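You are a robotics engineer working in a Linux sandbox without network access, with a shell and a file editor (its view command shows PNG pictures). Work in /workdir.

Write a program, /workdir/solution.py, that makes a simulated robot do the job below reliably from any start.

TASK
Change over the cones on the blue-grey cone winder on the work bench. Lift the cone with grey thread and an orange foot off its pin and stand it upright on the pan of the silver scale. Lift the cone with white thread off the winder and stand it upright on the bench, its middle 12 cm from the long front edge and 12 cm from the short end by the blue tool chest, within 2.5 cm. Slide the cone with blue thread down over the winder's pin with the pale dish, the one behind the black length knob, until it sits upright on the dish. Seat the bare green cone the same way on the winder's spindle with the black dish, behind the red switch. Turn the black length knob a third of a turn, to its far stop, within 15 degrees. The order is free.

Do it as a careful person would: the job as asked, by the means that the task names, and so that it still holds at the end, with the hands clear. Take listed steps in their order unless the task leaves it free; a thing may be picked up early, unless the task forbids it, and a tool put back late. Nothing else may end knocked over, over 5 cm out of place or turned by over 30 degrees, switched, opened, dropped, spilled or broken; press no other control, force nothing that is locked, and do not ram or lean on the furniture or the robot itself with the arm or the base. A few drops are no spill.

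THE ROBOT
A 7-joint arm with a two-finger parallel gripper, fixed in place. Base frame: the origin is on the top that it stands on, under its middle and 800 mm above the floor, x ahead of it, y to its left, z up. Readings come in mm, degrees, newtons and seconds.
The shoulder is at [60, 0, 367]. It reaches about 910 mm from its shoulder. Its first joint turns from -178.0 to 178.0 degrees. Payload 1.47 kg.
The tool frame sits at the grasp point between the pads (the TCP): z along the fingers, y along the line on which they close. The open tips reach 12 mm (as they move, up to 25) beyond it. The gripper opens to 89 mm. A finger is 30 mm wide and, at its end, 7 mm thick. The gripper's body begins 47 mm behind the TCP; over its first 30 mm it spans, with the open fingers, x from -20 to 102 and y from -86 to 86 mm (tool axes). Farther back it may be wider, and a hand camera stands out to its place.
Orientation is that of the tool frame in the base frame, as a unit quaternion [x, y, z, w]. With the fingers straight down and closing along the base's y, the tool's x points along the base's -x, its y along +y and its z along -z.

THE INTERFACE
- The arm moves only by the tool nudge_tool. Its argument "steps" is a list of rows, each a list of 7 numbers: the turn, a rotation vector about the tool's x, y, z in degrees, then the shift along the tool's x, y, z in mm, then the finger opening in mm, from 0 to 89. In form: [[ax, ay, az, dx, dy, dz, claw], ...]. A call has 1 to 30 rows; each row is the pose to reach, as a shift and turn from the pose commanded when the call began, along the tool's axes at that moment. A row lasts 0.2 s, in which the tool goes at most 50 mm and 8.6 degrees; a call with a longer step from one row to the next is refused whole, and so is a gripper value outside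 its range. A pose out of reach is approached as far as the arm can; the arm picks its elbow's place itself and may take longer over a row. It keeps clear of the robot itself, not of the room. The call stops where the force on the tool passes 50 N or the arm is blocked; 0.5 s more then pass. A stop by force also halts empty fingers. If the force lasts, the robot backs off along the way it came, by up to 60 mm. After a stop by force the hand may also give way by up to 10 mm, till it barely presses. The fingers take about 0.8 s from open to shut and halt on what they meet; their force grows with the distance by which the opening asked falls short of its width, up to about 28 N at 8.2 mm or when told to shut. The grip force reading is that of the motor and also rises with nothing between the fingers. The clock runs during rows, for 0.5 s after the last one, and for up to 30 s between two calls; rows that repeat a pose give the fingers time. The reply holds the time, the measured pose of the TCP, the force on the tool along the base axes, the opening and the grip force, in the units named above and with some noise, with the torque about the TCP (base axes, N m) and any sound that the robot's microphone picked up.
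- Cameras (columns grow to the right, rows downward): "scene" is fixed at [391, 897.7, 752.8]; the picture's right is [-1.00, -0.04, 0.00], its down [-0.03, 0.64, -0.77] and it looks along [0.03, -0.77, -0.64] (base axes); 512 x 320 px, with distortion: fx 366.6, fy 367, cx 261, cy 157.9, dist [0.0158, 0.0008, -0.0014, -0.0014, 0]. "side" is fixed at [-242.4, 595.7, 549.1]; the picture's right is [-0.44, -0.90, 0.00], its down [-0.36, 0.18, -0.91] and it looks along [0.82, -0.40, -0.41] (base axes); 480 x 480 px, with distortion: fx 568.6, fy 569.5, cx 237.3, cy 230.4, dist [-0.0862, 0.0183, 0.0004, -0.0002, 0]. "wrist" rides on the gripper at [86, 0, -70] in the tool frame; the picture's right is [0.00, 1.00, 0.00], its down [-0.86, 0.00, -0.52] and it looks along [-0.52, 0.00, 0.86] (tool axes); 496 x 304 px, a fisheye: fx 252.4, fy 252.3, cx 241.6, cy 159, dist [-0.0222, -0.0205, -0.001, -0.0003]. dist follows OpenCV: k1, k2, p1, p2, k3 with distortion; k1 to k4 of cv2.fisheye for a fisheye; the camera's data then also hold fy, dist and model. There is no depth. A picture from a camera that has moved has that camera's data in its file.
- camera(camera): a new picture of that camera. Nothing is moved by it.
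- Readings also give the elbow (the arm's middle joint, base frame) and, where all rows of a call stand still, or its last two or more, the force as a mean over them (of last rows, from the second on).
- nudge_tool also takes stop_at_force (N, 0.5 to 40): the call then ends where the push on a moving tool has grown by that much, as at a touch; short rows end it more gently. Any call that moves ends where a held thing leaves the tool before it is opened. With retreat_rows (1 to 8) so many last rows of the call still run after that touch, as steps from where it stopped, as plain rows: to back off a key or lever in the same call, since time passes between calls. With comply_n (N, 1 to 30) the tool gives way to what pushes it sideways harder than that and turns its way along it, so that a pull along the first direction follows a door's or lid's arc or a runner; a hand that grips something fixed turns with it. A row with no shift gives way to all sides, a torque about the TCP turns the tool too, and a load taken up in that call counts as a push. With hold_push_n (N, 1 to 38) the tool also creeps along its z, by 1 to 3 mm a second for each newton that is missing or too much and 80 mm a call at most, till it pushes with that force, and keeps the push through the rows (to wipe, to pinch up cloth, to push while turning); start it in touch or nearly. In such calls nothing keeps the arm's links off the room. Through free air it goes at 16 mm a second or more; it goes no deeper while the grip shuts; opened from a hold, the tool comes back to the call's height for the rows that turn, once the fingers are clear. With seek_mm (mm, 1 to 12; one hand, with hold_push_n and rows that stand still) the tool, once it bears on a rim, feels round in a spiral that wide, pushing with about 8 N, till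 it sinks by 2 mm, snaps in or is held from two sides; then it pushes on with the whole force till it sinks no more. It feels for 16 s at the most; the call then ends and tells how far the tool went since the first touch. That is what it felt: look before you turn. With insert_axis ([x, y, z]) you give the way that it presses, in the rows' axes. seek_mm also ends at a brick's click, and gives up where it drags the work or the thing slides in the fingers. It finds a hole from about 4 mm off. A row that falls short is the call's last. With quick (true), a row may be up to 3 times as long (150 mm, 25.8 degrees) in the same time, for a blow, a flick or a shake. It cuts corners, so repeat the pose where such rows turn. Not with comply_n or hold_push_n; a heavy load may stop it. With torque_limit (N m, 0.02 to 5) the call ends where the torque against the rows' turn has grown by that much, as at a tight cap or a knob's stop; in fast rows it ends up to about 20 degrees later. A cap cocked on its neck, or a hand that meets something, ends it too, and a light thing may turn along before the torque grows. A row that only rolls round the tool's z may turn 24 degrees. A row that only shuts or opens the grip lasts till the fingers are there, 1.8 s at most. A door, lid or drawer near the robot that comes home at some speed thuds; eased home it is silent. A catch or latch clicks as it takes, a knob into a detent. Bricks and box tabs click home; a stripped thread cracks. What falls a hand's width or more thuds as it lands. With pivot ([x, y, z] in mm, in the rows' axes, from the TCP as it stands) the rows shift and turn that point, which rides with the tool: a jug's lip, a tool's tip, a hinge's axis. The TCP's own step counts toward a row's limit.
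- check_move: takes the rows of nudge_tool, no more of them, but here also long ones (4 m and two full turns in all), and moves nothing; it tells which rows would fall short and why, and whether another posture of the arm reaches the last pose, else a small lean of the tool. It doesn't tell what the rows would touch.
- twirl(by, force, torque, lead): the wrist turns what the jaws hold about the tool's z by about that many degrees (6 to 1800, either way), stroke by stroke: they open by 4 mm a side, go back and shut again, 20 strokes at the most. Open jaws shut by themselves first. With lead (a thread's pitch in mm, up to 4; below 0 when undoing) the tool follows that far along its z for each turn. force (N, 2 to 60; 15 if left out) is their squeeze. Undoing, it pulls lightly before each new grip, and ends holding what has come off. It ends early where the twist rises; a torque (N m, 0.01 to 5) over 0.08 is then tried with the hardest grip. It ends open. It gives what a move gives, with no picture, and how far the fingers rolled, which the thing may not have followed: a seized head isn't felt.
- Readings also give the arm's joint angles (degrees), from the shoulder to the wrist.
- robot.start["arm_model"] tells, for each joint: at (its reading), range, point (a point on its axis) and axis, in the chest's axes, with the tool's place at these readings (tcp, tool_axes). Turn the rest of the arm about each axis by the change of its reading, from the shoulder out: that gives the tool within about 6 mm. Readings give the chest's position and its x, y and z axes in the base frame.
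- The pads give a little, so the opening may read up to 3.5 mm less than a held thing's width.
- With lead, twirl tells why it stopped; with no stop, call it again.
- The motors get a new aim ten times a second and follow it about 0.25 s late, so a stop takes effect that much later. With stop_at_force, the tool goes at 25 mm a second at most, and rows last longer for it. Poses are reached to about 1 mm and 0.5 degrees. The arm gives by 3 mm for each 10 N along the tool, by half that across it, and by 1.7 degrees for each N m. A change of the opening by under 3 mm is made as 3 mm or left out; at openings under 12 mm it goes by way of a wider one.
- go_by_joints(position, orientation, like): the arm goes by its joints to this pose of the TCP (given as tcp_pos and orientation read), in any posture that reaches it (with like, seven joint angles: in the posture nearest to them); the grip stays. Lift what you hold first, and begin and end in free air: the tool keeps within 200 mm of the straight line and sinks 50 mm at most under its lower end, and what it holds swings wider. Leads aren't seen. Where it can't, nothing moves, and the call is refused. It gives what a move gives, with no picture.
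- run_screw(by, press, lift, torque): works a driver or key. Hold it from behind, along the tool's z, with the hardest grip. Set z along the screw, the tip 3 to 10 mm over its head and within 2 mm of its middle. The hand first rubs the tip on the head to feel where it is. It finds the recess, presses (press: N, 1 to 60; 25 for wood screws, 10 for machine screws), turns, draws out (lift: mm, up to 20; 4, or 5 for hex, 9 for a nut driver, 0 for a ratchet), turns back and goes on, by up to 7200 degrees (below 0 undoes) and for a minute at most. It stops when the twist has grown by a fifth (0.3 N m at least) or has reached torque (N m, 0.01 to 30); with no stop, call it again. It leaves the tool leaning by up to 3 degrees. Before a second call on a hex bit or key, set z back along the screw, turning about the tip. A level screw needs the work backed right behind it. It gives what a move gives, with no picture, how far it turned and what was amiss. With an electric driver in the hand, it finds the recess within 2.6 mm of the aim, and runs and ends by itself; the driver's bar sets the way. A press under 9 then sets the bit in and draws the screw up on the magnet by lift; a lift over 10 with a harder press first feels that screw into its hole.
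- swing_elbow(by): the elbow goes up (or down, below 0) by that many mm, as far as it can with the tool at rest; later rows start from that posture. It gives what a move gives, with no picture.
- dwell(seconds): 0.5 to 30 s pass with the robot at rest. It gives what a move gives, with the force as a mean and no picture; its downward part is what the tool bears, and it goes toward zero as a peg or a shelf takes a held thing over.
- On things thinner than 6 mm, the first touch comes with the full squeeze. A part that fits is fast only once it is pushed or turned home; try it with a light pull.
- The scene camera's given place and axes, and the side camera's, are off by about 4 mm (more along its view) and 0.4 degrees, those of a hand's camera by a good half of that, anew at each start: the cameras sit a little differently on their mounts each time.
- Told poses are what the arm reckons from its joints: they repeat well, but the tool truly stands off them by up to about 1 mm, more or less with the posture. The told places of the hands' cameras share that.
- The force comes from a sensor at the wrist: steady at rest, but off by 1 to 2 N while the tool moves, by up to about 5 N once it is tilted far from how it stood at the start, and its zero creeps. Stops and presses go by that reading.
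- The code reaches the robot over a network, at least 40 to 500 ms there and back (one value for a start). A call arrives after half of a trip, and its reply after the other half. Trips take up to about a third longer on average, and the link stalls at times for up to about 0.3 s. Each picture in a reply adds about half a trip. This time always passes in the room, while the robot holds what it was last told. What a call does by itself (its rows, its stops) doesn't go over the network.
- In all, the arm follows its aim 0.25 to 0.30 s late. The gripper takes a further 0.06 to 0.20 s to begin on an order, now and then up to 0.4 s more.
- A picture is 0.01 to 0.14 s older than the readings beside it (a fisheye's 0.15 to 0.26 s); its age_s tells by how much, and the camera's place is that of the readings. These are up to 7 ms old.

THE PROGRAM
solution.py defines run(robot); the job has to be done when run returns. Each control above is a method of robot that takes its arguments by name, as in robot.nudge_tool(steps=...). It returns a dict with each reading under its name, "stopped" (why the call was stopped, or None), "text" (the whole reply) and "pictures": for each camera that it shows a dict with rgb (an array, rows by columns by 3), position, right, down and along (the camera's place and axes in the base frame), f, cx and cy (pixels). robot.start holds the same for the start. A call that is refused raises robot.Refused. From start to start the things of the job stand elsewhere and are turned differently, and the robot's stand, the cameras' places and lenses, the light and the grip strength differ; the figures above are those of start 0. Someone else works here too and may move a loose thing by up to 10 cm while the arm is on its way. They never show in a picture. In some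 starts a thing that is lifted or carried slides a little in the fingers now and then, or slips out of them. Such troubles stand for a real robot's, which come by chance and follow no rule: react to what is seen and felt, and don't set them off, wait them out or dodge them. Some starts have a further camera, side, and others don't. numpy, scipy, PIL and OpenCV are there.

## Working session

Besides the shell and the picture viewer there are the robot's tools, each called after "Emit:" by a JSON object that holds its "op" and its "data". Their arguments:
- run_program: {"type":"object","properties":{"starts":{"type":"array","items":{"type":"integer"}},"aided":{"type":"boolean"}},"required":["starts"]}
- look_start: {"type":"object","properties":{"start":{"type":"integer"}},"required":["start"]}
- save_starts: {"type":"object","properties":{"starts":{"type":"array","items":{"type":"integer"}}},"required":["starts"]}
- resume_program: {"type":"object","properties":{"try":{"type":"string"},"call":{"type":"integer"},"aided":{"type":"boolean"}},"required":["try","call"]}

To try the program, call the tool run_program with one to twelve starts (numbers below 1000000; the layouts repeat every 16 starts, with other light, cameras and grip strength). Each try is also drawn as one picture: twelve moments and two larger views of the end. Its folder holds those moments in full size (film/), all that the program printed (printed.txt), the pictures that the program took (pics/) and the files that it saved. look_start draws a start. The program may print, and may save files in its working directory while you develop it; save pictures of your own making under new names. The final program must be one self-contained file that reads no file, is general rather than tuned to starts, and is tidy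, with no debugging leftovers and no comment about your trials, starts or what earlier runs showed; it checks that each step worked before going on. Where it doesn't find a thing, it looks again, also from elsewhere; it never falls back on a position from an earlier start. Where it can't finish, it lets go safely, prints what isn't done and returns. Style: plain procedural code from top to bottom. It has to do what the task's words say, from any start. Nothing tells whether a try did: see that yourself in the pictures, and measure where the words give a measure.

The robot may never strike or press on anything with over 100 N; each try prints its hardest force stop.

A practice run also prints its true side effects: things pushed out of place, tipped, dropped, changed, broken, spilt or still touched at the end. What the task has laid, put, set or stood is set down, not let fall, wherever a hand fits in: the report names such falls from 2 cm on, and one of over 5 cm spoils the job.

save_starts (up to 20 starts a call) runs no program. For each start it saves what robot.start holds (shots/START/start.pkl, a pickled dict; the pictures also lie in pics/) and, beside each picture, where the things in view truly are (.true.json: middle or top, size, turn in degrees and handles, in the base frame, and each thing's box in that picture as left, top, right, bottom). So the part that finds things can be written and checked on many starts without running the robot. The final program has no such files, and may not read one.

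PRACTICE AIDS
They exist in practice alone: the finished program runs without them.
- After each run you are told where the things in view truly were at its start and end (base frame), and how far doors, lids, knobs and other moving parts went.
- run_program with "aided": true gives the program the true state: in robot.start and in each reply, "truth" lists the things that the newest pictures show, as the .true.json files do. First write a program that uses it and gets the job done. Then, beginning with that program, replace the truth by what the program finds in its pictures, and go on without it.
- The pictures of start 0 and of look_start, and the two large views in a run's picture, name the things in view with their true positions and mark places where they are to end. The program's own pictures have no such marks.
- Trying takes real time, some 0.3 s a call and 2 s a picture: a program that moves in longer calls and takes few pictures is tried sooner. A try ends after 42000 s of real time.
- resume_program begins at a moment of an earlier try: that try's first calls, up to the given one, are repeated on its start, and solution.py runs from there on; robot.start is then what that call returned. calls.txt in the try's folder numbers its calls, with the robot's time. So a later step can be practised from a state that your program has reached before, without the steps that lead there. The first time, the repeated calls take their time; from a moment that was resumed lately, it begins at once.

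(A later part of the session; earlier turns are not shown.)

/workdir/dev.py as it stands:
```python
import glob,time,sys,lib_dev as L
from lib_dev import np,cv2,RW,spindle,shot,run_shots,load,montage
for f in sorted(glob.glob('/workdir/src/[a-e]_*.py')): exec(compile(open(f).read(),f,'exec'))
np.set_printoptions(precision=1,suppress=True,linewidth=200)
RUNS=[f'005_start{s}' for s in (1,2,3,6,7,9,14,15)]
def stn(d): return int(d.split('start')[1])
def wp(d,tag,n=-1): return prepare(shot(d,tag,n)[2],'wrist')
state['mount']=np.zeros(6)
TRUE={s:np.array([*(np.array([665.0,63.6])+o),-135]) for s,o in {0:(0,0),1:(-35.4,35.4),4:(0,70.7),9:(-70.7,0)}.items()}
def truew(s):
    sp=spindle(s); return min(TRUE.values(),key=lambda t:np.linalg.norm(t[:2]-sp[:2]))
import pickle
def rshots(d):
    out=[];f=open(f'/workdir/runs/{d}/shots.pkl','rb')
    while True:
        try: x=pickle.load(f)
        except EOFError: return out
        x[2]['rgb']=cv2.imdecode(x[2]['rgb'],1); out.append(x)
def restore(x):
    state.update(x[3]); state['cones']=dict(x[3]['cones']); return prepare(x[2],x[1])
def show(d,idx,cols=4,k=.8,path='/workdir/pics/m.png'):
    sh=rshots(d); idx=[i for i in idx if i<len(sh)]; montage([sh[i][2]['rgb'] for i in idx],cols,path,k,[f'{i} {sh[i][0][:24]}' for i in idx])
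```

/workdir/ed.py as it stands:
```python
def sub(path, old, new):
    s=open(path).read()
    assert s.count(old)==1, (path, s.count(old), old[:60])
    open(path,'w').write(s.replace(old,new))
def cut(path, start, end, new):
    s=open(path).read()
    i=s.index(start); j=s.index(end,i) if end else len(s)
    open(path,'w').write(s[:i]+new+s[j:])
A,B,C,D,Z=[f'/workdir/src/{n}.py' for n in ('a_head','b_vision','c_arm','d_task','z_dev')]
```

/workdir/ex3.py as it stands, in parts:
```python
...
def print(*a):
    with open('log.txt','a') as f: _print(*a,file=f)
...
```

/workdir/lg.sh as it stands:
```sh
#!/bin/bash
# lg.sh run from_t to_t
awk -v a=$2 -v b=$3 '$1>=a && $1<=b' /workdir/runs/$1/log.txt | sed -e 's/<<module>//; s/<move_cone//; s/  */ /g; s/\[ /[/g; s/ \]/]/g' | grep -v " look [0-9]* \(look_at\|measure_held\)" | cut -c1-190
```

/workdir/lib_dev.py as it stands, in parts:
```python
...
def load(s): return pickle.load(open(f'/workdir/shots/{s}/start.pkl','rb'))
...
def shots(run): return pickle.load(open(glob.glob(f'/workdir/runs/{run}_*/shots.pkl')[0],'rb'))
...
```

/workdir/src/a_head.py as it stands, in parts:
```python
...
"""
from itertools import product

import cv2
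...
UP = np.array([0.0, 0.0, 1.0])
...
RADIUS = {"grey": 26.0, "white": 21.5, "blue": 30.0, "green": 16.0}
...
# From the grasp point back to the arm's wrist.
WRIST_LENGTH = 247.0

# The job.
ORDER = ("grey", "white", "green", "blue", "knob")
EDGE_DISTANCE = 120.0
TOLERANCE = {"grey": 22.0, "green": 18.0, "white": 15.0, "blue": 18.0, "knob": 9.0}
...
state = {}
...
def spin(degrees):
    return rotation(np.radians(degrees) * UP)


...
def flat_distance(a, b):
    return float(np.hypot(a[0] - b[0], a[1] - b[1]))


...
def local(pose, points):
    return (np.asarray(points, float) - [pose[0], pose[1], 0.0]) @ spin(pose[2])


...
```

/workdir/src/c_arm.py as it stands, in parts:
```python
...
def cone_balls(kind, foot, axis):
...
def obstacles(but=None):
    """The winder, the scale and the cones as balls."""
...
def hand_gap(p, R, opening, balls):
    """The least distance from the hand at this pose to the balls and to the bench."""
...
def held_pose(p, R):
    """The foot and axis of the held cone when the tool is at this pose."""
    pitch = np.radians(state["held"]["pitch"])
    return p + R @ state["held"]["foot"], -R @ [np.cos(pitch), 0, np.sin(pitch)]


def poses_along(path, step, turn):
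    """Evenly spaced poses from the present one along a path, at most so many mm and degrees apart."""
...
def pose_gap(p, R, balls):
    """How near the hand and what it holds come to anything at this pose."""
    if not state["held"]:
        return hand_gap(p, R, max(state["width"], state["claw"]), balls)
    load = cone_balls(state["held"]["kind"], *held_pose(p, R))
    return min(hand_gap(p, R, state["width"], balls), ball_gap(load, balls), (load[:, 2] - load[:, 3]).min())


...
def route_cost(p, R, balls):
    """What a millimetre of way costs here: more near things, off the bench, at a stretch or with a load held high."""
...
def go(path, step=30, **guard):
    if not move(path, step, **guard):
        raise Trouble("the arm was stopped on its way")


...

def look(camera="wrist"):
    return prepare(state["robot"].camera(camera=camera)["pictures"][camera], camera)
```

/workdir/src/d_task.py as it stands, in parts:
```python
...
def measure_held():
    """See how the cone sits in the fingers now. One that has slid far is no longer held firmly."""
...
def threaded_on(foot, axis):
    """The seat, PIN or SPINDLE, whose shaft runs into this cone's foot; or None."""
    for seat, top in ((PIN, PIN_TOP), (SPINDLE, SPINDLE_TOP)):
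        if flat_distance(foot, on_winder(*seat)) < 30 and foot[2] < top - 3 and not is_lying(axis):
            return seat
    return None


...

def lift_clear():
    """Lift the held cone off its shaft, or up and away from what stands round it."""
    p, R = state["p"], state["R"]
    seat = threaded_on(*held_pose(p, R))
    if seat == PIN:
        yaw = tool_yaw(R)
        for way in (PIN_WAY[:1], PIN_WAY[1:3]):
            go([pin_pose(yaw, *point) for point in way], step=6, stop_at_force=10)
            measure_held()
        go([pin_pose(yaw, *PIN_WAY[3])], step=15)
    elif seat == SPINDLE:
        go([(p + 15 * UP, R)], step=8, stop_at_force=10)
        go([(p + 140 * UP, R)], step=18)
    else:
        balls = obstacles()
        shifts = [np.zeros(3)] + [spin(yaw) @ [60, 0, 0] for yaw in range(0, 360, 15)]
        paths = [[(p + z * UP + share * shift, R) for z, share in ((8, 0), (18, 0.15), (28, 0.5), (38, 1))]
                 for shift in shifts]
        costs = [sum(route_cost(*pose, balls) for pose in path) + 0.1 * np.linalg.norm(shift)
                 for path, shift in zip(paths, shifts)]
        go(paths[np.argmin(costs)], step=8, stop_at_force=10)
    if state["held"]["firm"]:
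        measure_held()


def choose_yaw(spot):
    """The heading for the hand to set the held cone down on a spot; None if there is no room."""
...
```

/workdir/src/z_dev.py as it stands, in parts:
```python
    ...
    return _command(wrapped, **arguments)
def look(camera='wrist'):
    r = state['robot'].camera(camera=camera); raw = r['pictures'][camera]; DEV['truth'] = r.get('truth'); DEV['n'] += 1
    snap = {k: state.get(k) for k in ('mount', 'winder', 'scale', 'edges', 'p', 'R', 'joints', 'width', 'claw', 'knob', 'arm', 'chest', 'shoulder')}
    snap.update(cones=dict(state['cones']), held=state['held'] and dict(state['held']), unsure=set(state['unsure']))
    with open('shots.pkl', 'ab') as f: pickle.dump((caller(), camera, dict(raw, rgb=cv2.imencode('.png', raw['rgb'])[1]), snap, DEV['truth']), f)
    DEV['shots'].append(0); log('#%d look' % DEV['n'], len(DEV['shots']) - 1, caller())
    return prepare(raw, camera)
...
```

```bash
cd /workdir && ./lg.sh 008_start106 190 232 | cut -c1-200; echo; ./lg.sh 008_start109 0 12 | cut -c1-200
```

```text
191.0 #117 travel<take n 1 [-27.3 -416.1 104.8] yaw 5 pitch 28 F [0.0, -0.3, 0.6] w 86.0 q [68 31 -1 132 -109 55 -18] 
195.2 #118 take<_run_code n 9 [-91. -360.4 90.] yaw 5 pitch 28 F [-0.2, -0.3, 0.5] w 86.0 q [61 38 -5 122 -117 49 -18] 
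195.2 #119 look 53 glance_round<take
195.2 find_cone ('grey', 1, [0.83, 0.84], '[195.7 -282.2 18.] tilt 0.0 ') (0.1s)
195.2 find_cone ('white', 1, [0.79, 0.81], '[-211.9 -425. 0.] tilt 0.0 ') (0.1s)
195.2 #120 look 54 take<_run_code
197.9 #121 set_fingers<take n 1 [-90.9 -360.7 90.2] yaw 5 pitch 28 F [-0.1, -0.5, 0.7] w 62.1 q [61 38 -5 122 -117 49 -18] 
200.2 #122 lift_clear<_run_code n 5 [-91.2 -360.7 128.3] yaw 5 pitch 28 F [0.0, -0.2, -1.4] w 62.1 q [60 32 -5 124 -115 47 -23] 
200.2 measure_held ([0.9, 0.95], '[81.6 0. 44.6] pitch 28.0 foot [-92.4 -360. 35.3] tilt 0.2 ') (0.1s)
200.2 best_pose yaw -20 pitch 28 z 172 open 80 gap 27.9 (0.0s)
200.2 plan_route [[-96, -323, 153], [-110, -210, 218], [-125, -97, 298]] gap 40 (0.5s)
203.6 #124 travel<put n 9 [-124.1 -97. 297.7] yaw -20 pitch 18 F [0.4, -0.5, -1.1] w 61.5 q [47 26 -18 110 -101 44 -45] 
203.6 measure_held ([0.93], '[87.1 -0. 47.6] pitch 23.6 foot [-132. -80.2 200.2] tilt 5.6 ') (0.1s)
206.6 #126 put<_run_code n 7 [-148.7 -44.8 300.2] yaw -20 pitch 14 F [0.4, -0.4, 0.7] w 35.2 q [43 33 -20 101 -106 42 -42] stopped in row 7: the held thing left the tool; the commande
206.6 TROUBLE the blue cone slipped out of the fingers
206.6 next_step blue (0.0s)
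206.6 plan_route [[-89, -57, 320], [89, -93, 380]] gap 34 (0.0s)
207.5 #127 travel<look_from<search n 13 [-143.4 -45.5 301.4] yaw -20 pitch 15 F [0.3, -0.4, 0.6] w 0.0 q [42 32 -19 102 -105 41 -43] stopped in row 1: the held thing left the tool; the comma
207.5 TROUBLE the arm was stopped on its way
207.5 next_step blue (0.0s)
207.5 plan_route [[-85, -57, 321], [89, -93, 380]] gap 36 (0.0s)
210.9 #128 travel<look_from<search n 13 [88.4 -93.5 379.9] yaw -10 pitch 90 F [0.1, -0.3, -0.5] w 0.0 q [20 0 -12 108 0 72 -163] 
210.9 #129 look 57 look_from<search
210.9 plan_route [[69, -129, 380], [10, -234, 380]] gap 50 (0.0s)
213.0 #130 travel<look_from<search n 5 [9.5 -232.8 380.2] yaw -10 pitch 90 F [0.0, -0.2, -0.2] w 0.0 q [29 2 -2 106 0 72 -143] 
213.0 #131 look 58 look_from<search
213.0 find_cone ('blue', 2, [0.64, 0.64, 0.65], '[-166.6 0.1 79.] tilt 0.0 ') (1.5s)
213.0 next_step knob (0.0s)
213.0 plan_route [[-29, -215, 364], [-145, -160, 316]] gap 50 (0.0s)
217.0 #132 travel<turn_knob n 6 [-144.6 -160. 315.4] yaw -45 pitch 90 F [0.2, -0.4, 0.1] w 29.9 q [30 40 -8 62 5 78 -112] 
219.6 #133 look_at_knob<turn_knob n 5 [-185.7 -120.2 186.5] yaw -45 pitch 90 F [0.2, -0.3, -0.3] w 29.9 q [26 62 -6 46 5 73 -114] 
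219.6 read_knob 2.0 (0.3s)
221.9 #135 turn_knob<_run_code n 1 [-184.7 -120.2 184.7] yaw -47 pitch 90 F [0.2, -0.4, -0.1] w 29.9 q [26 61 -6 46 5 73 -111] 
225.4 #136 turn_knob<_run_code n 7 [-184.6 -119.4 116.1] yaw -47 pitch 90 F [0.3, -0.3, -0.1] w 29.9 q [26 66 -5 49 5 65 -112] 
226.8 #137 set_fingers<turn_knob n 1 [-184.4 -119.6 116.] yaw -47 pitch 90 F [-0.8, -0.2, -0.2] w 10.0 q [26 66 -5 50 5 65 -111] 
228.3 #138 set_fingers<turn_knob n 1 [-184.4 -119.4 116.1] yaw -47 pitch 90 F [0.3, -0.2, -0.2] w 13.9 q [26 66 -5 50 5 65 -111] 

 0.0 spot_winder [630.2 100. -136.1] (0.7s)
 1.6 #1 swing_over<find_winder<survey n 1 [117.8 -466.3 376.1] yaw 0 pitch 90 F [0.2, -0.2, 0.3] w 88.8 q [59 -17 6 126 2 71 -116] 
 2.8 #2 swing_over<find_winder<survey n 3 [118.5 -466.2 449.3] yaw 0 pitch 90 F [-0.1, 0.2, -0.5] w 88.8 q [58 -17 6 114 2 83 -116] 
 4.2 #3 swing_over<find_winder<survey n 0 [-15.6 -398.8 449.8] yaw 14 pitch 90 F [0.1, 0.0, -0.3] w 88.8 q [53 5 0 91 0 84 -141] 
 4.2 plan_route [[-19, -399, 432], [-30, -400, 380]] gap 50 (0.0s)
 5.2 #4 travel<look_from<find_winder n 2 [-30.4 -400.7 380.9] yaw 14 pitch 90 F [0.0, 0.1, 0.4] w 88.8 q [52 7 0 99 0 74 -141] 
 5.2 #5 look 0 look_from<find_winder<survey
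 5.2 plan_route [[20, -376, 381], [170, -300, 380]] gap 50 (0.0s)
 7.1 #6 travel<look_from<find_winder n 6 [170.8 -299.5 378.2] yaw -16 pitch 90 F [0.0, -0.1, -0.3] w 88.8 q [46 -34 -5 139 -3 74 -122] 
 7.1 #7 look 1 look_from<find_winder<survey
 7.1 plan_route [[113, -272, 369], [-60, -190, 340]] gap 50 (0.0s)
 9.3 #8 travel<look_from<find_winder n 7 [-60.9 -189.9 338.7] yaw -41 pitch 90 F [-0.6, 0.4, -0.7] w 88.8 q [39 17 -10 94 3 70 -111] 
 9.3 #9 look 2 look_from<find_winder<survey
 9.3 spot_winder [632.1 99.5 -135.3] (0.3s)
 9.3 measure_winder True [630.2 105.2 -135.] [1.2 -1.2 -2.1 -0.3 -0.3 0.] (0.2s)
 9.3 find_scale [198.5 -293.1 0.] -134.3 (0.6s)
 9.3 find_bench_edge 135.4 535.9 (0.1s)
 9.3 find_bench_edge 45.0 336.7 (0.1s)
 9.3 find_cone ('grey', 3, [0.06, 0.89, 0.9], '[0.7 -0.9 85.] tilt 0.0 ') (2.0s)
 9.3 find_cone ('green', 3, [0.78, 0.78, 0.8], '[35.1 -389. 0.] tilt 0.0 ') (1.5s)
 9.3 find_cone ('blue', 3, [0.83, 0.83, 0.84], '[-84.6 -314.9 0.] tilt 0.0 ') (1.8s)
 9.3 find_cone ('white', 3, [0.81, 0.81, 0.85], '[-169.4 0.6 79.] tilt 0.0 ') (1.5s)
 9.3 next_step grey (0.0s)
 9.3 next_step grey (0.0s)
 9.3 best_pose yaw -28 pitch 90 z 213 open 78 gap 31.8 (0.1s)
 9.3 best_pose yaw -28 pitch 90 z 355 open 78 gap 50.0 (0.0s)
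 9.3 plan_route [[-41, -153, 343], [19, -58, 355]] gap 50 (0.0s)
```

```bash
cd /workdir && ./lg.sh 008_start110 76 92 | cut -c1-200; echo;  ./lg.sh 008_start110 146 175 | cut -c1-200; echo; ./lg.sh 008_start107 30 50 | cut -c1-200; python3 - <<'E'
exec(open('/workdir/dev.py').read())
for d in ('008_start109','008_start111','008_start102'):
    S=rshots('runs/'+d) if False else None
import pickle
for d in ('008_start109','008_start111','008_start102'):
    f=open('/workdir/runs/%s/shots.pkl'%d,'rb'); a=[]
    for i in range(6):
        x=pickle.load(f); a.append(x[2].get('age_s'))
    print(d,a,[k for k in x[2]])
E
```

```text
 76.2 #40 take<_run_code n 9 [-116.9 21.1 178.2] yaw -43 pitch 37 F [-0.3, 0.3, 0.7] w 69.2 q [45 48 -27 91 -55 37 -62] 
 76.2 #41 look 17 glance_round<take
 76.2 find_cone ('green', 1, [0.89, 0.89], '[9.5 -436.2 0.] tilt 0.0 ') (0.1s)
 76.2 find_cone ('blue', 1, [0.85, 0.85], '[-86.3 -307.9 0.] tilt 0.0 ') (0.1s)
 76.2 find_cone ('grey', 1, [0.85, 0.85], '[194.5 -267.8 18.] tilt 0.0 ') (0.1s)
 76.2 #42 look 18 take<_run_code
 79.9 #43 set_fingers<take n 1 [-117.9 20.2 179.5] yaw -43 pitch 37 F [0.1, 0.2, 3.2] w 42.0 q [45 48 -27 91 -55 37 -63] 
 82.2 #44 lift_clear<_run_code n 10 [-111.7 8.7 193.7] yaw -43 pitch 37 F [-1.1, 1.0, -0.2] w 42.0 q [46 44 -27 94 -56 38 -62] stopped in row 5: the force on the tool changed by as much a
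 82.2 TROUBLE the arm was stopped on its way
 82.2 best_pose yaw -18 pitch 35 z 101 open 63 gap 26.2 (0.0s)
 82.2 plan_route [[-87, -82, 220], [-177, -214, 225], [-215, -348, 147], [-120, -440, 136]] gap 7 (0.7s)
 87.0 #45 travel<park<let_go n 15 [-118.3 -439.8 136.8] yaw -18 pitch 35 F [-0.4, 0.9, -0.7] w 42.0 q [82 46 -13 96 -58 58 -48] 
 90.2 #46 set_down<park<let_go n 15 [-119.8 -439.6 101.4] yaw -18 pitch 35 F [-1.2, 0.9, 0.7] w 42.0 q [82 51 -14 94 -58 56 -46] stopped in row 12: the force on the tool changed by as much 
 91.8 #47 set_fingers<release<set_down n 1 [-119. -439.6 101.4] yaw -17 pitch 35 F [-0.6, 0.8, 0.3] w 63.2 q [82 50 -14 95 -58 55 -46] 

147.0 #81 set_fingers<take n 1 [10.6 -442.4 128.] yaw 20 pitch 90 F [-0.3, -0.1, -0.2] w 34.0 q [62 20 -4 127 2 32 -143] 
149.6 #82 lift_clear<_run_code n 5 [10.4 -442.5 165.4] yaw 20 pitch 90 F [-0.4, 0.0, -0.4] w 34.0 q [62 16 -3 127 1 38 -143] 
149.6 measure_held ([0.93, 0.94], '[-1.3 -0. 134.7] pitch 90.0 foot [9.4 -441.8 30.7] tilt 0.1 ') (0.1s)
149.6 best_pose yaw -28 pitch 90 z 220 open 52 gap 20.7 (0.0s)
149.6 plan_route [[18, -398, 177], [33, -265, 221], [3, -134, 302], [0, -1, 361]] gap 26 (0.6s)
152.7 #84 travel<put n 14 [40. -294.8 201.2] yaw 4 pitch 89 F [-0.1, -0.4, -0.2] w 0.0 q [50 5 -10 134 2 41 -146] stopped in row 5: the held thing left the tool; the commande
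152.7 TROUBLE the green cone slipped out of the fingers
157.0 #85 let_go<_run_code n 9 [39.7 -294.4 281.1] yaw 4 pitch 90 F [-0.5, -0.1, 0.0] w 0.0 q [50 -3 -10 129 0 55 -144] 
157.0 next_step green (0.0s)
157.0 plan_route [[84, -279, 306], [218, -233, 380]] gap 50 (0.0s)
159.2 #86 travel<look_from<search n 6 [218.2 -233.5 380.] yaw 15 pitch 90 F [-0.5, -0.4, 0.6] w 0.0 q [43 -43 -14 143 -10 79 -160] 
159.2 #87 look 37 look_from<search
159.2 plan_route [[211, -282, 380], [190, -426, 380]] gap 50 (0.0s)
162.0 #88 travel<look_from<search n 6 [189.5 -426.1 380.2] yaw 15 pitch 90 F [-0.1, -0.2, 0.4] w 0.0 q [54 -36 7 140 4 76 -136] 
162.0 #89 look 38 look_from<search
162.0 find_cone ('green', 2, [0.82, 0.84], '[33.1 -351.3 0.] tilt 0.0 ') (0.2s)
162.0 next_step green (0.0s)
162.0 best_pose yaw 9 pitch 90 z 128 open 58 gap 50.0 (0.1s)
162.0 best_pose yaw 9 pitch 90 z 270 open 58 gap 50.0 (0.0s)
162.0 plan_route [[163, -416, 353], [82, -386, 270]] gap 50 (0.0s)
165.0 #90 travel<approach<take n 5 [82. -385.4 270.3] yaw 9 pitch 90 F [-0.6, -0.1, -0.3] w 58.0 q [49 -10 4 138 1 52 -137] 
165.0 find_cone ('green', 1, [0.89, 0.91], '[33.1 -352. 0.] tilt 0.0 ') (0.1s)
165.0 find_cone ('green', 1, [0.89, 0.94], '[33.1 -351.9 0.] tilt 0.0 ') (0.1s)
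165.0 best_pose yaw 9 pitch 90 z 128 open 58 gap 50.0 (0.1s)
165.0 plan_route [[70, -377, 255], [33, -352, 208]] gap 27 (0.0s)
168.2 #93 travel<approach<take n 3 [32.7 -351.8 207.3] yaw 10 pitch 90 F [-0.4, 0.1, 0.3] w 58.0 q [46 5 2 133 0 43 -142] 
168.2 find_cone ('green', 1, [0.83, 0.88], '[33.5 -352.2 0.] tilt 0.0 ') (0.1s)
168.2 find_cone ('green', 1, [0.83, 0.88], '[33.3 -352.1 0.] tilt 0.0 ') (0.1s)
168.2 find_cone ('green', 2, [0.86, 0.91], '[33.2 -352. 0.] tilt 0.0 ') (0.3s)
168.2 best_pose yaw 9 pitch 90 z 128 open 58 gap 50.0 (0.1s)
168.2 plan_route [[33, -352, 207], [33, -352, 208]] gap 27 (0.0s)
171.1 #96 travel<take n 1 [33.1 -352.4 208.7] yaw 10 pitch 90 F [-0.4, -0.2, -0.3] w 58.0 q [46 4 2 133 0 43 -142] 

 30.8 #17 take<_run_code n 8 [-0.5 0.9 213.1] yaw -26 pitch 90 F [-0.1, 0.0, -0.3] w 78.0 q [20 36 -9 87 7 58 -146] 
 30.8 #18 look 7 glance_round<take
 30.8 find_cone ('green', 1, [0.77, 0.78], '[36.8 -455.4 0.] tilt 0.0 ') (0.1s)
 30.8 find_cone ('blue', 1, [0.79, 0.79], '[-92.1 -340.9 0.] tilt 0.0 ') (0.1s)
 30.8 #19 look 8 take<_run_code
 34.5 #20 set_fingers<take n 1 [-0.5 0.8 213.5] yaw -26 pitch 90 F [0.0, 0.3, -0.1] w 49.5 q [20 36 -9 86 6 58 -146] 
 35.8 #21 lift_clear<_run_code n 2 [-0.3 1.4 228.] yaw -26 pitch 90 F [0.0, 0.0, -1.2] w 49.5 q [19 35 -9 86 6 60 -146] 
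 38.0 #22 lift_clear<_run_code n 7 [-0.2 0.3 354.3] yaw -26 pitch 90 F [-0.2, 0.0, 0.0] w 31.6 q [20 31 -10 71 6 78 -145] stopped in row 7: the held thing left the tool; the commande
 38.0 TROUBLE the grey cone slipped out of the fingers
 38.0 next_step grey (0.0s)
 38.0 plan_route [[49, -11, 361], [197, -43, 380]] gap 50 (0.0s)
 40.1 #23 travel<look_from<search n 6 [196.8 -43.4 380.2] yaw -12 pitch 90 F [-0.3, 0.2, 0.1] w 0.0 q [16 -8 -12 117 -2 71 -163] 
 40.1 #24 look 9 look_from<search
 40.1 plan_route [[173, -81, 380], [100, -195, 380]] gap 50 (0.0s)
 42.2 #25 travel<look_from<search n 5 [100.3 -195.2 379.7] yaw -13 pitch 90 F [0.0, -0.1, 0.0] w 0.0 q [26 -6 1 115 0 71 -140] 
 42.2 #26 look 10 look_from<search
 42.2 find_cone ('grey', 2, [0.88, 0.89, 0.9], '[2. 0.2 85.] tilt 0.0 ') (0.2s)
 42.2 next_step grey (0.0s)
 42.2 best_pose yaw -26 pitch 90 z 213 open 78 gap 30.3 (0.1s)
 42.2 best_pose yaw -26 pitch 90 z 355 open 78 gap 50.0 (0.0s)
 42.2 plan_route [[81, -160, 374], [22, -56, 355]] gap 50 (0.0s)
 44.5 #27 travel<approach<take n 5 [21.5 -55.9 355.2] yaw -26 pitch 90 F [-0.3, 0.0, 0.5] w 78.4 q [19 19 -4 87 1 73 -139] 
 44.5 find_cone ('grey', 1, [0.92, 0.93], '[1.5 1.3 85.] tilt 0.0 ') (0.1s)
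 44.5 find_cone ('grey', 1, [0.92, 0.92], '[1.2 0.9 85.] tilt 0.0 ') (0.1s)
 44.5 best_pose yaw -26 pitch 90 z 213 open 78 gap 30.8 (0.1s)
 44.5 plan_route [[16, -42, 340], [1, 1, 293]] gap 38 (0.0s)
 47.0 #30 travel<approach<take n 3 [1.2 0.7 292.] yaw -25 pitch 90 F [0.1, 0.0, -0.2] w 78.4 q [17 32 -6 80 3 69 -144] 
 47.0 find_cone ('grey', 1, [0.93, 0.94], '[0.7 0.9 85.] tilt 0.0 ') (0.1s)
 47.0 find_cone ('grey', 1, [0.93, 0.94], '[1.1 1. 85.] tilt 0.0 ') (0.1s)
 47.0 find_cone ('grey', 2, [0.94, 0.94], '[1.2 0.8 85.] tilt 0.0 ') (0.2s)
 47.0 best_pose yaw -26 pitch 90 z 213 open 78 gap 30.9 (0.1s)
 47.0 plan_route [[1, 1, 292], [1, 1, 293]] gap 38 (0.0s)
 49.1 #33 travel<take n 1 [1.2 0.5 293.4] yaw -26 pitch 90 F [0.0, 0.2, -0.2] w 78.4 q [17 32 -6 80 3 70 -144] 
008_start109 [0.186, 0.205, 0.191, 0.193, 0.196, 0.206] ['position', 'right', 'down', 'along', 'f', 'cx', 'cy', 'fy', 'dist', 'model', 'age_s', 'rgb']
008_start111 [0.228, 0.219, 0.212, 0.211, 0.217, 0.225] ['position', 'right', 'down', 'along', 'f', 'cx', 'cy', 'fy', 'dist', 'model', 'age_s', 'rgb']
008_start102 [0.213, 0.221, 0.213, 0.221, 0.204, 0.216] ['position', 'right', 'down', 'along', 'f', 'cx', 'cy', 'fy', 'dist', 'model', 'age_s', 'rgb']
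```

```bash
cd /workdir && cat dev.py; cat > t12.py <<'E'
exec(open('dev.py').read())
d='runs/008_start110'
S=rshots(d)
print([ (i,s[0]) for i,s in enumerate(S)][12:22])
show(d,[15,16,18])
E
python3 t12.py
```

```text
import glob,time,sys,lib_dev as L
from lib_dev import np,cv2,RW,spindle,shot,run_shots,load,montage
for f in sorted(glob.glob('/workdir/src/[a-e]_*.py')): exec(compile(open(f).read(),f,'exec'))
np.set_printoptions(precision=1,suppress=True,linewidth=200)
RUNS=[f'005_start{s}' for s in (1,2,3,6,7,9,14,15)]
def stn(d): return int(d.split('start')[1])
def wp(d,tag,n=-1): return prepare(shot(d,tag,n)[2],'wrist')
state['mount']=np.zeros(6)
TRUE={s:np.array([*(np.array([665.0,63.6])+o),-135]) for s,o in {0:(0,0),1:(-35.4,35.4),4:(0,70.7),9:(-70.7,0)}.items()}
def truew(s):
    sp=spindle(s); return min(TRUE.values(),key=lambda t:np.linalg.norm(t[:2]-sp[:2]))
import pickle
def rshots(d):
    out=[];f=open(f'/workdir/runs/{d}/shots.pkl','rb')
    while True:
        try: x=pickle.load(f)
        except EOFError: return out
        x[2]['rgb']=cv2.imdecode(x[2]['rgb'],1); out.append(x)
def restore(x):
    state.update(x[3]); state['cones']=dict(x[3]['cones']); return prepare(x[2],x[1])
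def show(d,idx,cols=4,k=.8,path='/workdir/pics/m.png'):
    sh=rshots(d); idx=[i for i in idx if i<len(sh)]; montage([sh[i][2]['rgb'] for i in idx],cols,path,k,[f'{i} {sh[i][0][:24]}' for i in idx])Traceback (most recent call last):
  File "/workdir/t12.py", line 3, in <module>
    S=rshots(d)
  File "<string>", line 14, in rshots
FileNotFoundError: [Errno 2] No such file or directory: '/workdir/runs/runs/008_start110/shots.pkl'
```

```bash
cd /workdir && cat > t12.py <<'E'
exec(open('dev.py').read())
d='008_start110'
S=rshots(d)
print([ (i,s[0]) for i,s in enumerate(S)][12:22])
show(d,[14,16,18],cols=2,k=1.5)
x=S[18]; restore(x)
foot,axis=state['cones']['white']; p,R=state['p'],state['R']
print(local(state['winder'],foot),axis@spin(state['winder'][2]), local(state['winder'],p))
state['width']=42;state['claw']=0
state["held"] = {"kind": 'white', "pitch": 35, "foot": (foot - state["p"]) @ state["R"] * [1, 0, 1],"height":100,"firm":True}
del state['cones']['white']
balls=obstacles()
shifts = [np.zeros(3)] + [spin(yaw) @ [60, 0, 0] for yaw in range(0, 360, 15)]
paths = [[(p + z * UP + share * shift, R) for z, share in ((8, 0), (18, 0.15), (28, 0.5), (38, 1))] for shift in shifts]
costs = [sum(route_cost(*pose, balls) for pose in path) + 0.1 * np.linalg.norm(shift) for path, shift in zip(paths, shifts)]
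i=np.argmin(costs); print(np.round(costs), shifts[i]@spin(state['winder'][2]))
for q,R in [(p,R)]+poses_along(paths[i],4,5):
    load=cone_balls('white',*held_pose(q,R))
    dd=(cdist(load[:,:3],balls[:,:3])-load[:,3:]-balls[:,3]); hi=balls[:,2]>78
    j=np.unravel_index(dd[:,hi].argmin(),dd[:,hi].shape)
    print(local(state['winder'],q),'hand %.1f'%hand_gap(q,R,42,balls),'load %.1f'%dd[:,hi].min(),local(state['winder'],balls[hi][j[1],:3]))
E
python3 t12.py
```

```text
[(12, 'release<put<<module>'), (13, 'look_at_cone<approach<take'), (14, 'look_at_cone<approach<take'), (15, 'look_at_cone<approach<take'), (16, 'look_at_cone<approach<take'), (17, 'glance_round<take<<module>'), (18, 'take<<module><_run_code'), (19, 'release<set_down<park'), (20, 'look_at_cone<approach<take'), (21, 'look_at_cone<approach<take')]
[-123.1   16.8   79.1] [0.1 0.  1. ] [-116.9   21.1  178.2]
[260. 211. 255. 264. 226. 278. 269. 230. 279. 229. 177. 144. 141. 151. 179. 227. 284. 349. 377. 383. 341. 340. 331. 286. 239.] [ 30.1 -51.9   0. ]
[-116.9   21.1  178.2] hand 2.4 load 1.5 [-85.   51.   86.9]
[-116.9   21.1  182. ] hand 2.5 load 1.6 [-85.   51.   86.9]
[-116.9   21.1  185.8] hand 1.9 load 1.4 [-85.   51.   92.8]
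[-115.8   19.1  188.8] hand 0.5 load 2.5 [-170.     0.   102.1]
[-114.5   16.9  191.6] hand -0.6 load 2.5 [-170.     0.   102.1]
[-113.2   14.7  194.4] hand -1.6 load 2.9 [-170.     0.   107.9]
[-111.8   12.2  196.8] hand -2.1 load 3.7 [-170.     0.   107.9]
[-110.     9.2  198.5] hand -1.6 load 5.4 [-85.   51.  104.7]
[-108.3    6.2  200.1] hand -0.7 load 6.8 [-85.   51.  110.6]
[-106.6    3.2  201.7] hand 1.1 load 8.4 [-85.   51.  110.6]
[-104.9    0.3  203.4] hand 3.5 load 10.6 [-85.   51.  110.6]
[-103.1   -2.7  205. ] hand 6.3 load 13.1 [-85.   51.  110.6]
[-101.4   -5.7  206.5] hand 9.5 load 14.9 [-170.     0.   119.4]
[-99.6  -8.9 207.8] hand 13.0 load 16.8 [-170.     0.   119.4]
[-97.8 -12.  209. ] hand 16.5 load 19.0 [-170.     0.   119.4]
[-95.9 -15.1 210.2] hand 20.1 load 21.6 [-170.     0.   119.4]
[-94.1 -18.3 211.4] hand 23.8 load 24.2 [-170.     0.   125.2]
[-92.3 -21.4 212.6] hand 27.5 load 26.9 [-170.     0.   125.2]
[-90.5 -24.5 213.8] hand 31.2 load 29.8 [-170.     0.   125.2]
[-88.7 -27.7 215. ] hand 34.9 load 32.9 [-170.     0.   125.2]
[-86.9 -30.8 216.2] hand 38.6 load 36.0 [-170.     0.   125.2]
```

View /workdir/pics/m.png

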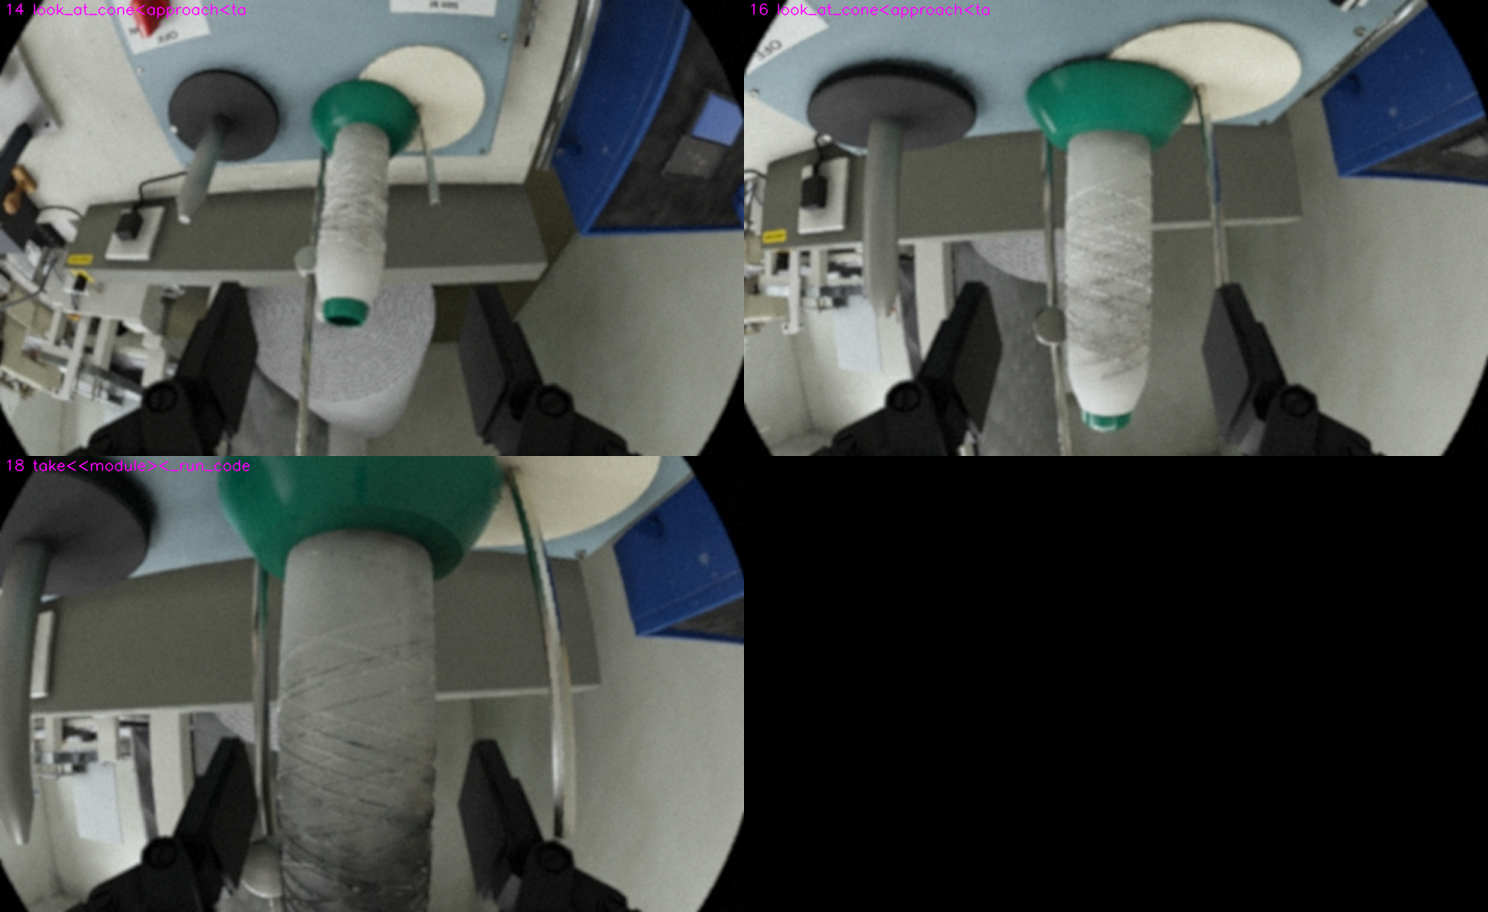

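```bash
cd /workdir && python3 - <<'E'
exec(open('ed.py').read())
cut(D,'''        balls = obstacles()
        shifts = [np.zeros(3)] + [spin(yaw) @ [60''','''    if state["held"]["firm"]:
        measure_held()


def choose_yaw''','''        go(way_out(), step=8, stop_at_force=10)
''')
sub(D,'''def lift_clear():''','''def way_out():
    """The roomiest short path up, and aside if need be, for a cone that has just been taken off a level top."""
    p, R, balls = state["p"], state["R"], obstacles()
    shifts = [np.zeros(3)] + [spin(yaw) @ [60, 0, 0] for yaw in range(0, 360, 15)]
    paths = [[(p + z * UP + share * shift, R) for z, share in zip(heights, (0, 0.15, 0.5, 1))]
             for shift in shifts for heights in ((8, 18, 28, 38), (4, 5, 12, 38))]

    def cost(path):
        squeeze = max(2 - min(pose_gap(*pose, balls) for pose in poses_along(path, 6, 6)), 0)
        return sum(route_cost(*pose, balls) for pose in path) + 0.1 * flat_distance(path[-1][0], p) + 20 * squeeze

    return min(paths, key=cost)


def lift_clear():''')
sub(C,'''def look(camera="wrist"):
''','''def look(camera="wrist"):
    """A picture, taken once the arm has settled."""
    time.sleep(SETTLING_TIME)
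''')
sub(A,'''from itertools import product
''','''import time
from itertools import product
''')
sub(A,'''WRIST_LENGTH = 247.0
''','''WRIST_LENGTH = 247.0

# Pictures are older than the readings beside them, so the arm has to be at rest for this many seconds.
SETTLING_TIME = 0.3
''')
sub(Z,'''def look(camera='wrist'):
''','''def look(camera='wrist'):
    time.sleep(SETTLING_TIME)
''')
E
cat > t12.py <<'E'
exec(open('dev.py').read())
for d in ['008_start110','008_start100','008_start103','008_start111','007_start14','007_start4','007_start7','008_start101']:
  S=rshots(d)
  for x in S:
    if not x[0].startswith('take<'): continue
    restore(x)
    kind=min(state['cones'],key=lambda k:flat_distance(state['cones'][k][0],state['p']))
    foot,axis=state['cones'][kind]; p,R=state['p'],state['R']
    if threaded_on(foot,axis): continue
    state['width']=2*RADIUS[kind]-1;state['claw']=0
    state["held"] = {"kind": kind, "pitch": np.degrees(np.arcsin(-R[:,2]@axis)), "foot": (foot - state["p"]) @ state["R"] * [1, 0, 1],"height":100,"firm":True}
    del state['cones'][kind]
    t=time.time();path=way_out();t=time.time()-t
    print(d,kind,local(state['winder'],foot),[np.round((q-p)@spin(state['winder'][2])).tolist() for q,_ in path[1::2]],np.array([pose_gap(*q,obstacles()) for q in poses_along(path,6,6)]),'%.1f'%t)
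E
python3 t12.py
```

```text
008_start110 white [-123.1   16.8   79.1] [[5.0, -8.0, 5.0], [30.0, -52.0, 38.0]] [ 2.5  2.9  4.9  7.3 10.4 12.2 15.4 17.8 21.  24.9 28.7 32.3 36. ] 0.4
008_start110 white [-121.3 -436.5    0. ] [[0.0, 0.0, 18.0], [0.0, 0.0, 38.0]] [ 4.4  9.8 15.2 20.7 26.1 31.5 37. ] 0.3
008_start110 green [  10.7 -441.4    0. ] [[0.0, 0.0, 18.0], [0.0, 0.0, 38.0]] [ 4.3  9.7 15.2 20.6 26.  31.5 36.9] 0.2
008_start110 green [  33.2 -352.     0. ] [[0.0, 0.0, 18.0], [0.0, 0.0, 38.0]] [ 3.9  9.4 14.8 20.2 25.7 31.1 36.5] 0.2
008_start110 blue [ -85.  -314.5    0. ] [[0.0, 0.0, 18.0], [0.0, 0.0, 38.0]] [ 4.3  9.7 15.1 20.5 26.  31.4 36.8] 0.3
008_start100 white [-116.1  -19.8   77.6] [[6.0, -6.0, 18.0], [42.0, -43.0, 38.0]] [ 5.1  9.9 13.5 17.7 20.5 22.7 25.3 27.8 29.7 31.6 33.2 34.9 37.1] 0.4
008_start100 green [  33.7 -426.7    0. ] [[9.0, -2.0, 5.0], [58.0, -16.0, 38.0]] [-17.1 -13.1 -12.1 -12.9 -13.2 -11.1 -11.  -10.7  -9.2  -6.5  -2.9   0.9   4.9] 0.2
008_start100 blue [ -86.1 -316.7    0. ] [[0.0, 0.0, 18.0], [0.0, 0.0, 38.0]] [ 4.4  9.8 15.2 20.7 26.1 31.5 36.9] 0.2
008_start103 white [-124.7   15.2   79.5] [[6.0, -6.0, 5.0], [42.0, -42.0, 38.0]] [ 0.8  2.6  4.1  5.1  7.7 11.  12.9 14.4 16.4 19.  21.8 25.  28.5] 0.4
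008_start103 green [  35.1 -363.1    0. ] [[0.0, 0.0, 18.0], [0.0, 0.0, 38.0]] [ 4.4  9.9 15.3 20.7 26.1 31.6 37. ] 0.2
008_start103 blue [ -85.8 -314.2    0. ] [[0.0, 0.0, 18.0], [0.0, 0.0, 38.0]] [ 4.4  9.8 15.2 20.7 26.1 31.5 36.9] 0.2
008_start111 white [-115.3   -4.2   79.3] [[6.0, -6.0, 18.0], [43.0, -42.0, 38.0]] [ 6.5 10.3 12.7 15.6 19.7 22.1 24.8 28.  31.1 32.5 31.8 29.7 28.2] 0.4
008_start111 green [  36.8 -424.1    0. ] [[0.0, 0.0, 18.0], [0.0, 0.0, 38.0]] [ 4.3  9.8 15.2 20.6 26.  31.5 36.9] 0.2
008_start111 blue [ -66.3 -297.7    0. ] [[0.0, 0.0, 18.0], [0.0, 0.0, 38.0]] [ 4.4  9.8 15.2 20.7 26.1 31.5 36.9] 0.2
007_start14 white [-122.6   17.4   80.1] [[5.0, -8.0, 5.0], [30.0, -52.0, 38.0]] [ 2.   3.2  4.5  6.8  9.9 13.  15.  17.8 21.4 25.2 28.6 32.1 35.6] 0.4
007_start14 white [-122.9 -436.4    0. ] [[0.0, 0.0, 18.0], [0.0, 0.0, 38.0]] [ 4.4  9.8 15.2 20.7 26.1 31.5 37. ] 0.2
007_start14 green [  10.2 -441.8    0. ] [[0.0, 0.0, 18.0], [0.0, 0.0, 38.0]] [ 4.3  9.7 15.2 20.6 26.  31.4 36.9] 0.2
007_start14 blue [ -85.1 -314.4    0. ] [[0.0, 0.0, 18.0], [0.0, 0.0, 38.0]] [ 4.4  9.8 15.2 20.7 26.1 31.5 36.9] 0.2
007_start4 white [-115.2  -20.2   77.2] [[6.0, -6.0, 18.0], [42.0, -42.0, 38.0]] [ 4.8  9.4 13.8 18.  19.9 22.2 24.9 27.3 29.4 31.  32.7 34.5 36.6] 0.4
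007_start4 green [  36.7 -425.     0. ] [[0.0, 0.0, 18.0], [0.0, 0.0, 38.0]] [ 4.2  9.7 15.1 20.5 25.9 31.4 36.8] 0.2
007_start4 blue [ -82.5 -315.8    0. ] [[0.0, 0.0, 18.0], [0.0, 0.0, 38.0]] [ 4.4  9.8 15.2 20.6 26.1 31.5 36.9] 0.2
007_start7 white [-124.4   14.7   80.1] [[6.0, -6.0, 5.0], [42.0, -42.0, 38.0]] [ 0.5  2.5  4.4  5.7  8.1 11.6 13.3 14.9 16.9 19.5 22.4 25.5 29. ] 0.4
007_start7 green [  34.1 -362.5   -5.3] [[-6.0, -6.0, 18.0], [-42.0, -42.0, 38.0]] [-1.   3.9  8.3 12.  14.5 17.1 19.6 21.8 23.7 25.6 27.4 29.3 31.1] 0.2
007_start7 blue [ -86.8 -314.9    0. ] [[0.0, 0.0, 18.0], [0.0, 0.0, 38.0]] [ 4.3  9.7 15.2 20.6 26.  31.5 36.9] 0.2
007_start7 blue [ -93.5 -217.     0. ] [[-4.0, -8.0, 5.0], [-30.0, -52.0, 38.0]] [-3.1  1.   3.7  6.4  8.9 10.7 14.3 18.1 21.8 25.6 29.4 33.2 36.9] 0.3
008_start101 green [  35.2 -391.5    0. ] [[0.0, 0.0, 18.0], [0.0, 0.0, 38.0]] [ 4.3  9.8 15.2 20.6 26.  31.5 36.9] 0.2
008_start101 blue [ -83.7 -314.6    0. ] [[0.0, 0.0, 18.0], [0.0, 0.0, 38.0]] [ 4.4  9.8 15.2 20.7 26.1 31.5 36.9] 0.2
```

```bash
cd /workdir && grep -n "glance_round" -A4 runs/008_start100/log.txt | cut -c1-150 | sed -n 12,22p; ./lg.sh 008_start100 92 122 | cut -c1-170; cat > t13.py <<'E'
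exec(open('dev.py').read())
for d in sorted(glob.glob('runs/00[78]_*')):
  d=d[5:];S=rshots(d)
  for i,x in enumerate(S):
    if x[0].startswith('glance'):
        a=x[3];b=S[i+1][3]
        for k in a['cones']:
            if np.linalg.norm(a['cones'][k][0]-b['cones'][k][0])>1: print(d,i,k,local(a['winder'],a['cones'][k][0]),local(a['winder'],b['cones'][k][0]),b['cones'][k][1])
E
python3 t13.py
```

```text
--
131: 91.0 #61 look 27 glance_round<take<<module>
132- 91.0    find_cone ('blue', 1, [0.75, 0.75], '[ -92.3 -313.     0. ] tilt 0.0 ') (0.1s)
133- 91.0    find_cone ('grey', 1, [0.39, 0.39, 0.44], None) (0.3s)
134- 91.0    find_cone ('white', 1, [0.7, 0.7, 0.78], '[   0.1 -422.8   46. ] tilt 100.0 ') (0.5s)
135- 91.0 #62 look 28 take<<module><_run_code
--
182:134.2 #87 look 39 glance_round<take<<module>
183-134.2    find_cone ('grey', 1, [0.57, 0.57, 0.57], None) (0.3s)
184-134.2    find_cone ('white', 1, [0.68, 0.78, 0.79], '[-218.4 -410.9   -0.1] tilt 2.8 ') (0.4s)
185-134.2 #88 look 40 take<<module><_run_code
 93.6 #63 set_fingers<take n 1 [33.8 -426.5 127.5] yaw 17 pitch 90 F [0.4, 0.0, 0.1] w 32.5 q [54 23 1 123 -1 34 -141] 
 97.3 #64 lift_clear<_run_code n 10 [86. -396.9 165.7] yaw 17 pitch 90 F [0.5, 0.0, -0.5] w 32.5 q [51 10 2 135 0 35 -144] 
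 97.3 measure_held ([0.91, 0.93], '[-0.2 -0. 132.1] pitch 90.0 foot [85.4 -396.8 33.6] tilt 0.2 ') (0.1s)
 97.3 best_pose yaw -25 pitch 90 z 217 open 52 gap 19.4 (0.0s)
 97.3 plan_route [[103, -352, 192], [52, -238, 243], [26, -119, 308], [0, 0, 358]] gap 6 (0.6s)
101.5 #66 travel<put n 13 [-1.8 0.3 356.9] yaw -25 pitch 90 F [0.6, 0.2, 0.0] w 31.9 q [24 32 -18 69 10 80 -147] 
101.5 measure_held ([0.96], '[0.7 -0. 130.6] pitch 90.0 foot [-1. -0.7 226.3] tilt 0.3 ') (0.1s)
103.1 #68 put<_run_code n 3 [0. 0.5 343.3] yaw -26 pitch 90 F [0.6, -0.1, -0.2] w 31.9 q [25 32 -18 72 10 78 -147] 
108.0 #69 lower_onto<put n 21 [-0.8 0.4 240.7] yaw -26 pitch 90 F [-1.2, -0.1, 0.2] w 31.9 q [26 35 -18 84 11 63 -148] 
111.3 #70 lower_onto<put n 19 [-0.2 0.6 219.3] yaw -26 pitch 90 F [-0.3, 0.0, 0.1] w 31.9 q [25 37 -17 85 12 60 -149] stopped in row 13: the force on the tool changed by 
111.3 measure_held ([0.94], '[7.5 -0. 129.1] pitch 90.0 foot [2.3 -7.1 90.2] tilt 0.3 ') (0.1s)
112.9 #72 set_fingers<release<put n 1 [-0.8 1.4 219.2] yaw -26 pitch 90 F [0.3, 0.0, 0.1] w 52.4 q [26 36 -17 86 12 59 -149] 
114.8 #73 release<put n 6 [-0.1 1.3 298.7] yaw -26 pitch 90 F [0.6, -0.1, -0.2] w 52.1 q [25 32 -17 79 9 70 -147] 
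114.8 #74 look 32 release<put
114.8 find_cone ('green', 1, [0.88, 0.98], '[2.1 -2.1 85.] tilt 0.0 ') (0.2s)
114.8 next_step white (0.0s)
114.8 plan_route [[44, -80, 319], [176, -323, 380]] gap 30 (0.1s)
118.0 #75 travel<look_from<search n 10 [176.2 -324.2 382.] yaw 30 pitch 90 F [0.5, 0.3, -0.5] w 52.1 q [46 -26 -2 133 -1 73 -166] 
118.0 #76 look 33 look_from<search
118.0 plan_route [[183, -368, 382], [205, -501, 380]] gap 50 (0.0s)
120.8 #77 travel<look_from<search n 5 [203.5 -499.5 380.5] yaw 29 pitch 90 F [0.3, -0.1, -0.2] w 52.1 q [55 -25 15 131 6 73 -143] 
120.8 #78 look 34 look_from<search
120.8 find_cone ('white', 2, [0.77, 0.77, 0.8], '[-211.5 -415. 0.] tilt 0.0 ') (1.0s)
120.8 next_step blue (0.0s)
120.8 best_pose yaw 5 pitch 28 z 90 open 86 gap 28.3 (0.1s)
120.8 plan_route [[151, -470, 343], [-8, -380, 230]] gap 50 (0.0s)
007_start10 29 white [-212.4 -412.7    0. ] [  62. -388.   46.] [ 0.3  0.9 -0.2]
007_start12 29 white [-214.8 -411.9    0. ] [  58.5 -405.5   46.3] [ 0.9 -0.4  0.2]
007_start2 29 blue [ -93.6 -367.4    0. ] [ -38.6 -323.4    0. ] [0. 0. 1.]
008_start100 27 white [-210.  -414.7    0. ] [   0.1 -422.8   46. ] [-0.9  0.3 -0.2]
008_start109 43 white [-219.5 -419.7    0. ] [  -1.5 -394.7   46. ] [ 0.3 -0.9 -0.2]
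```

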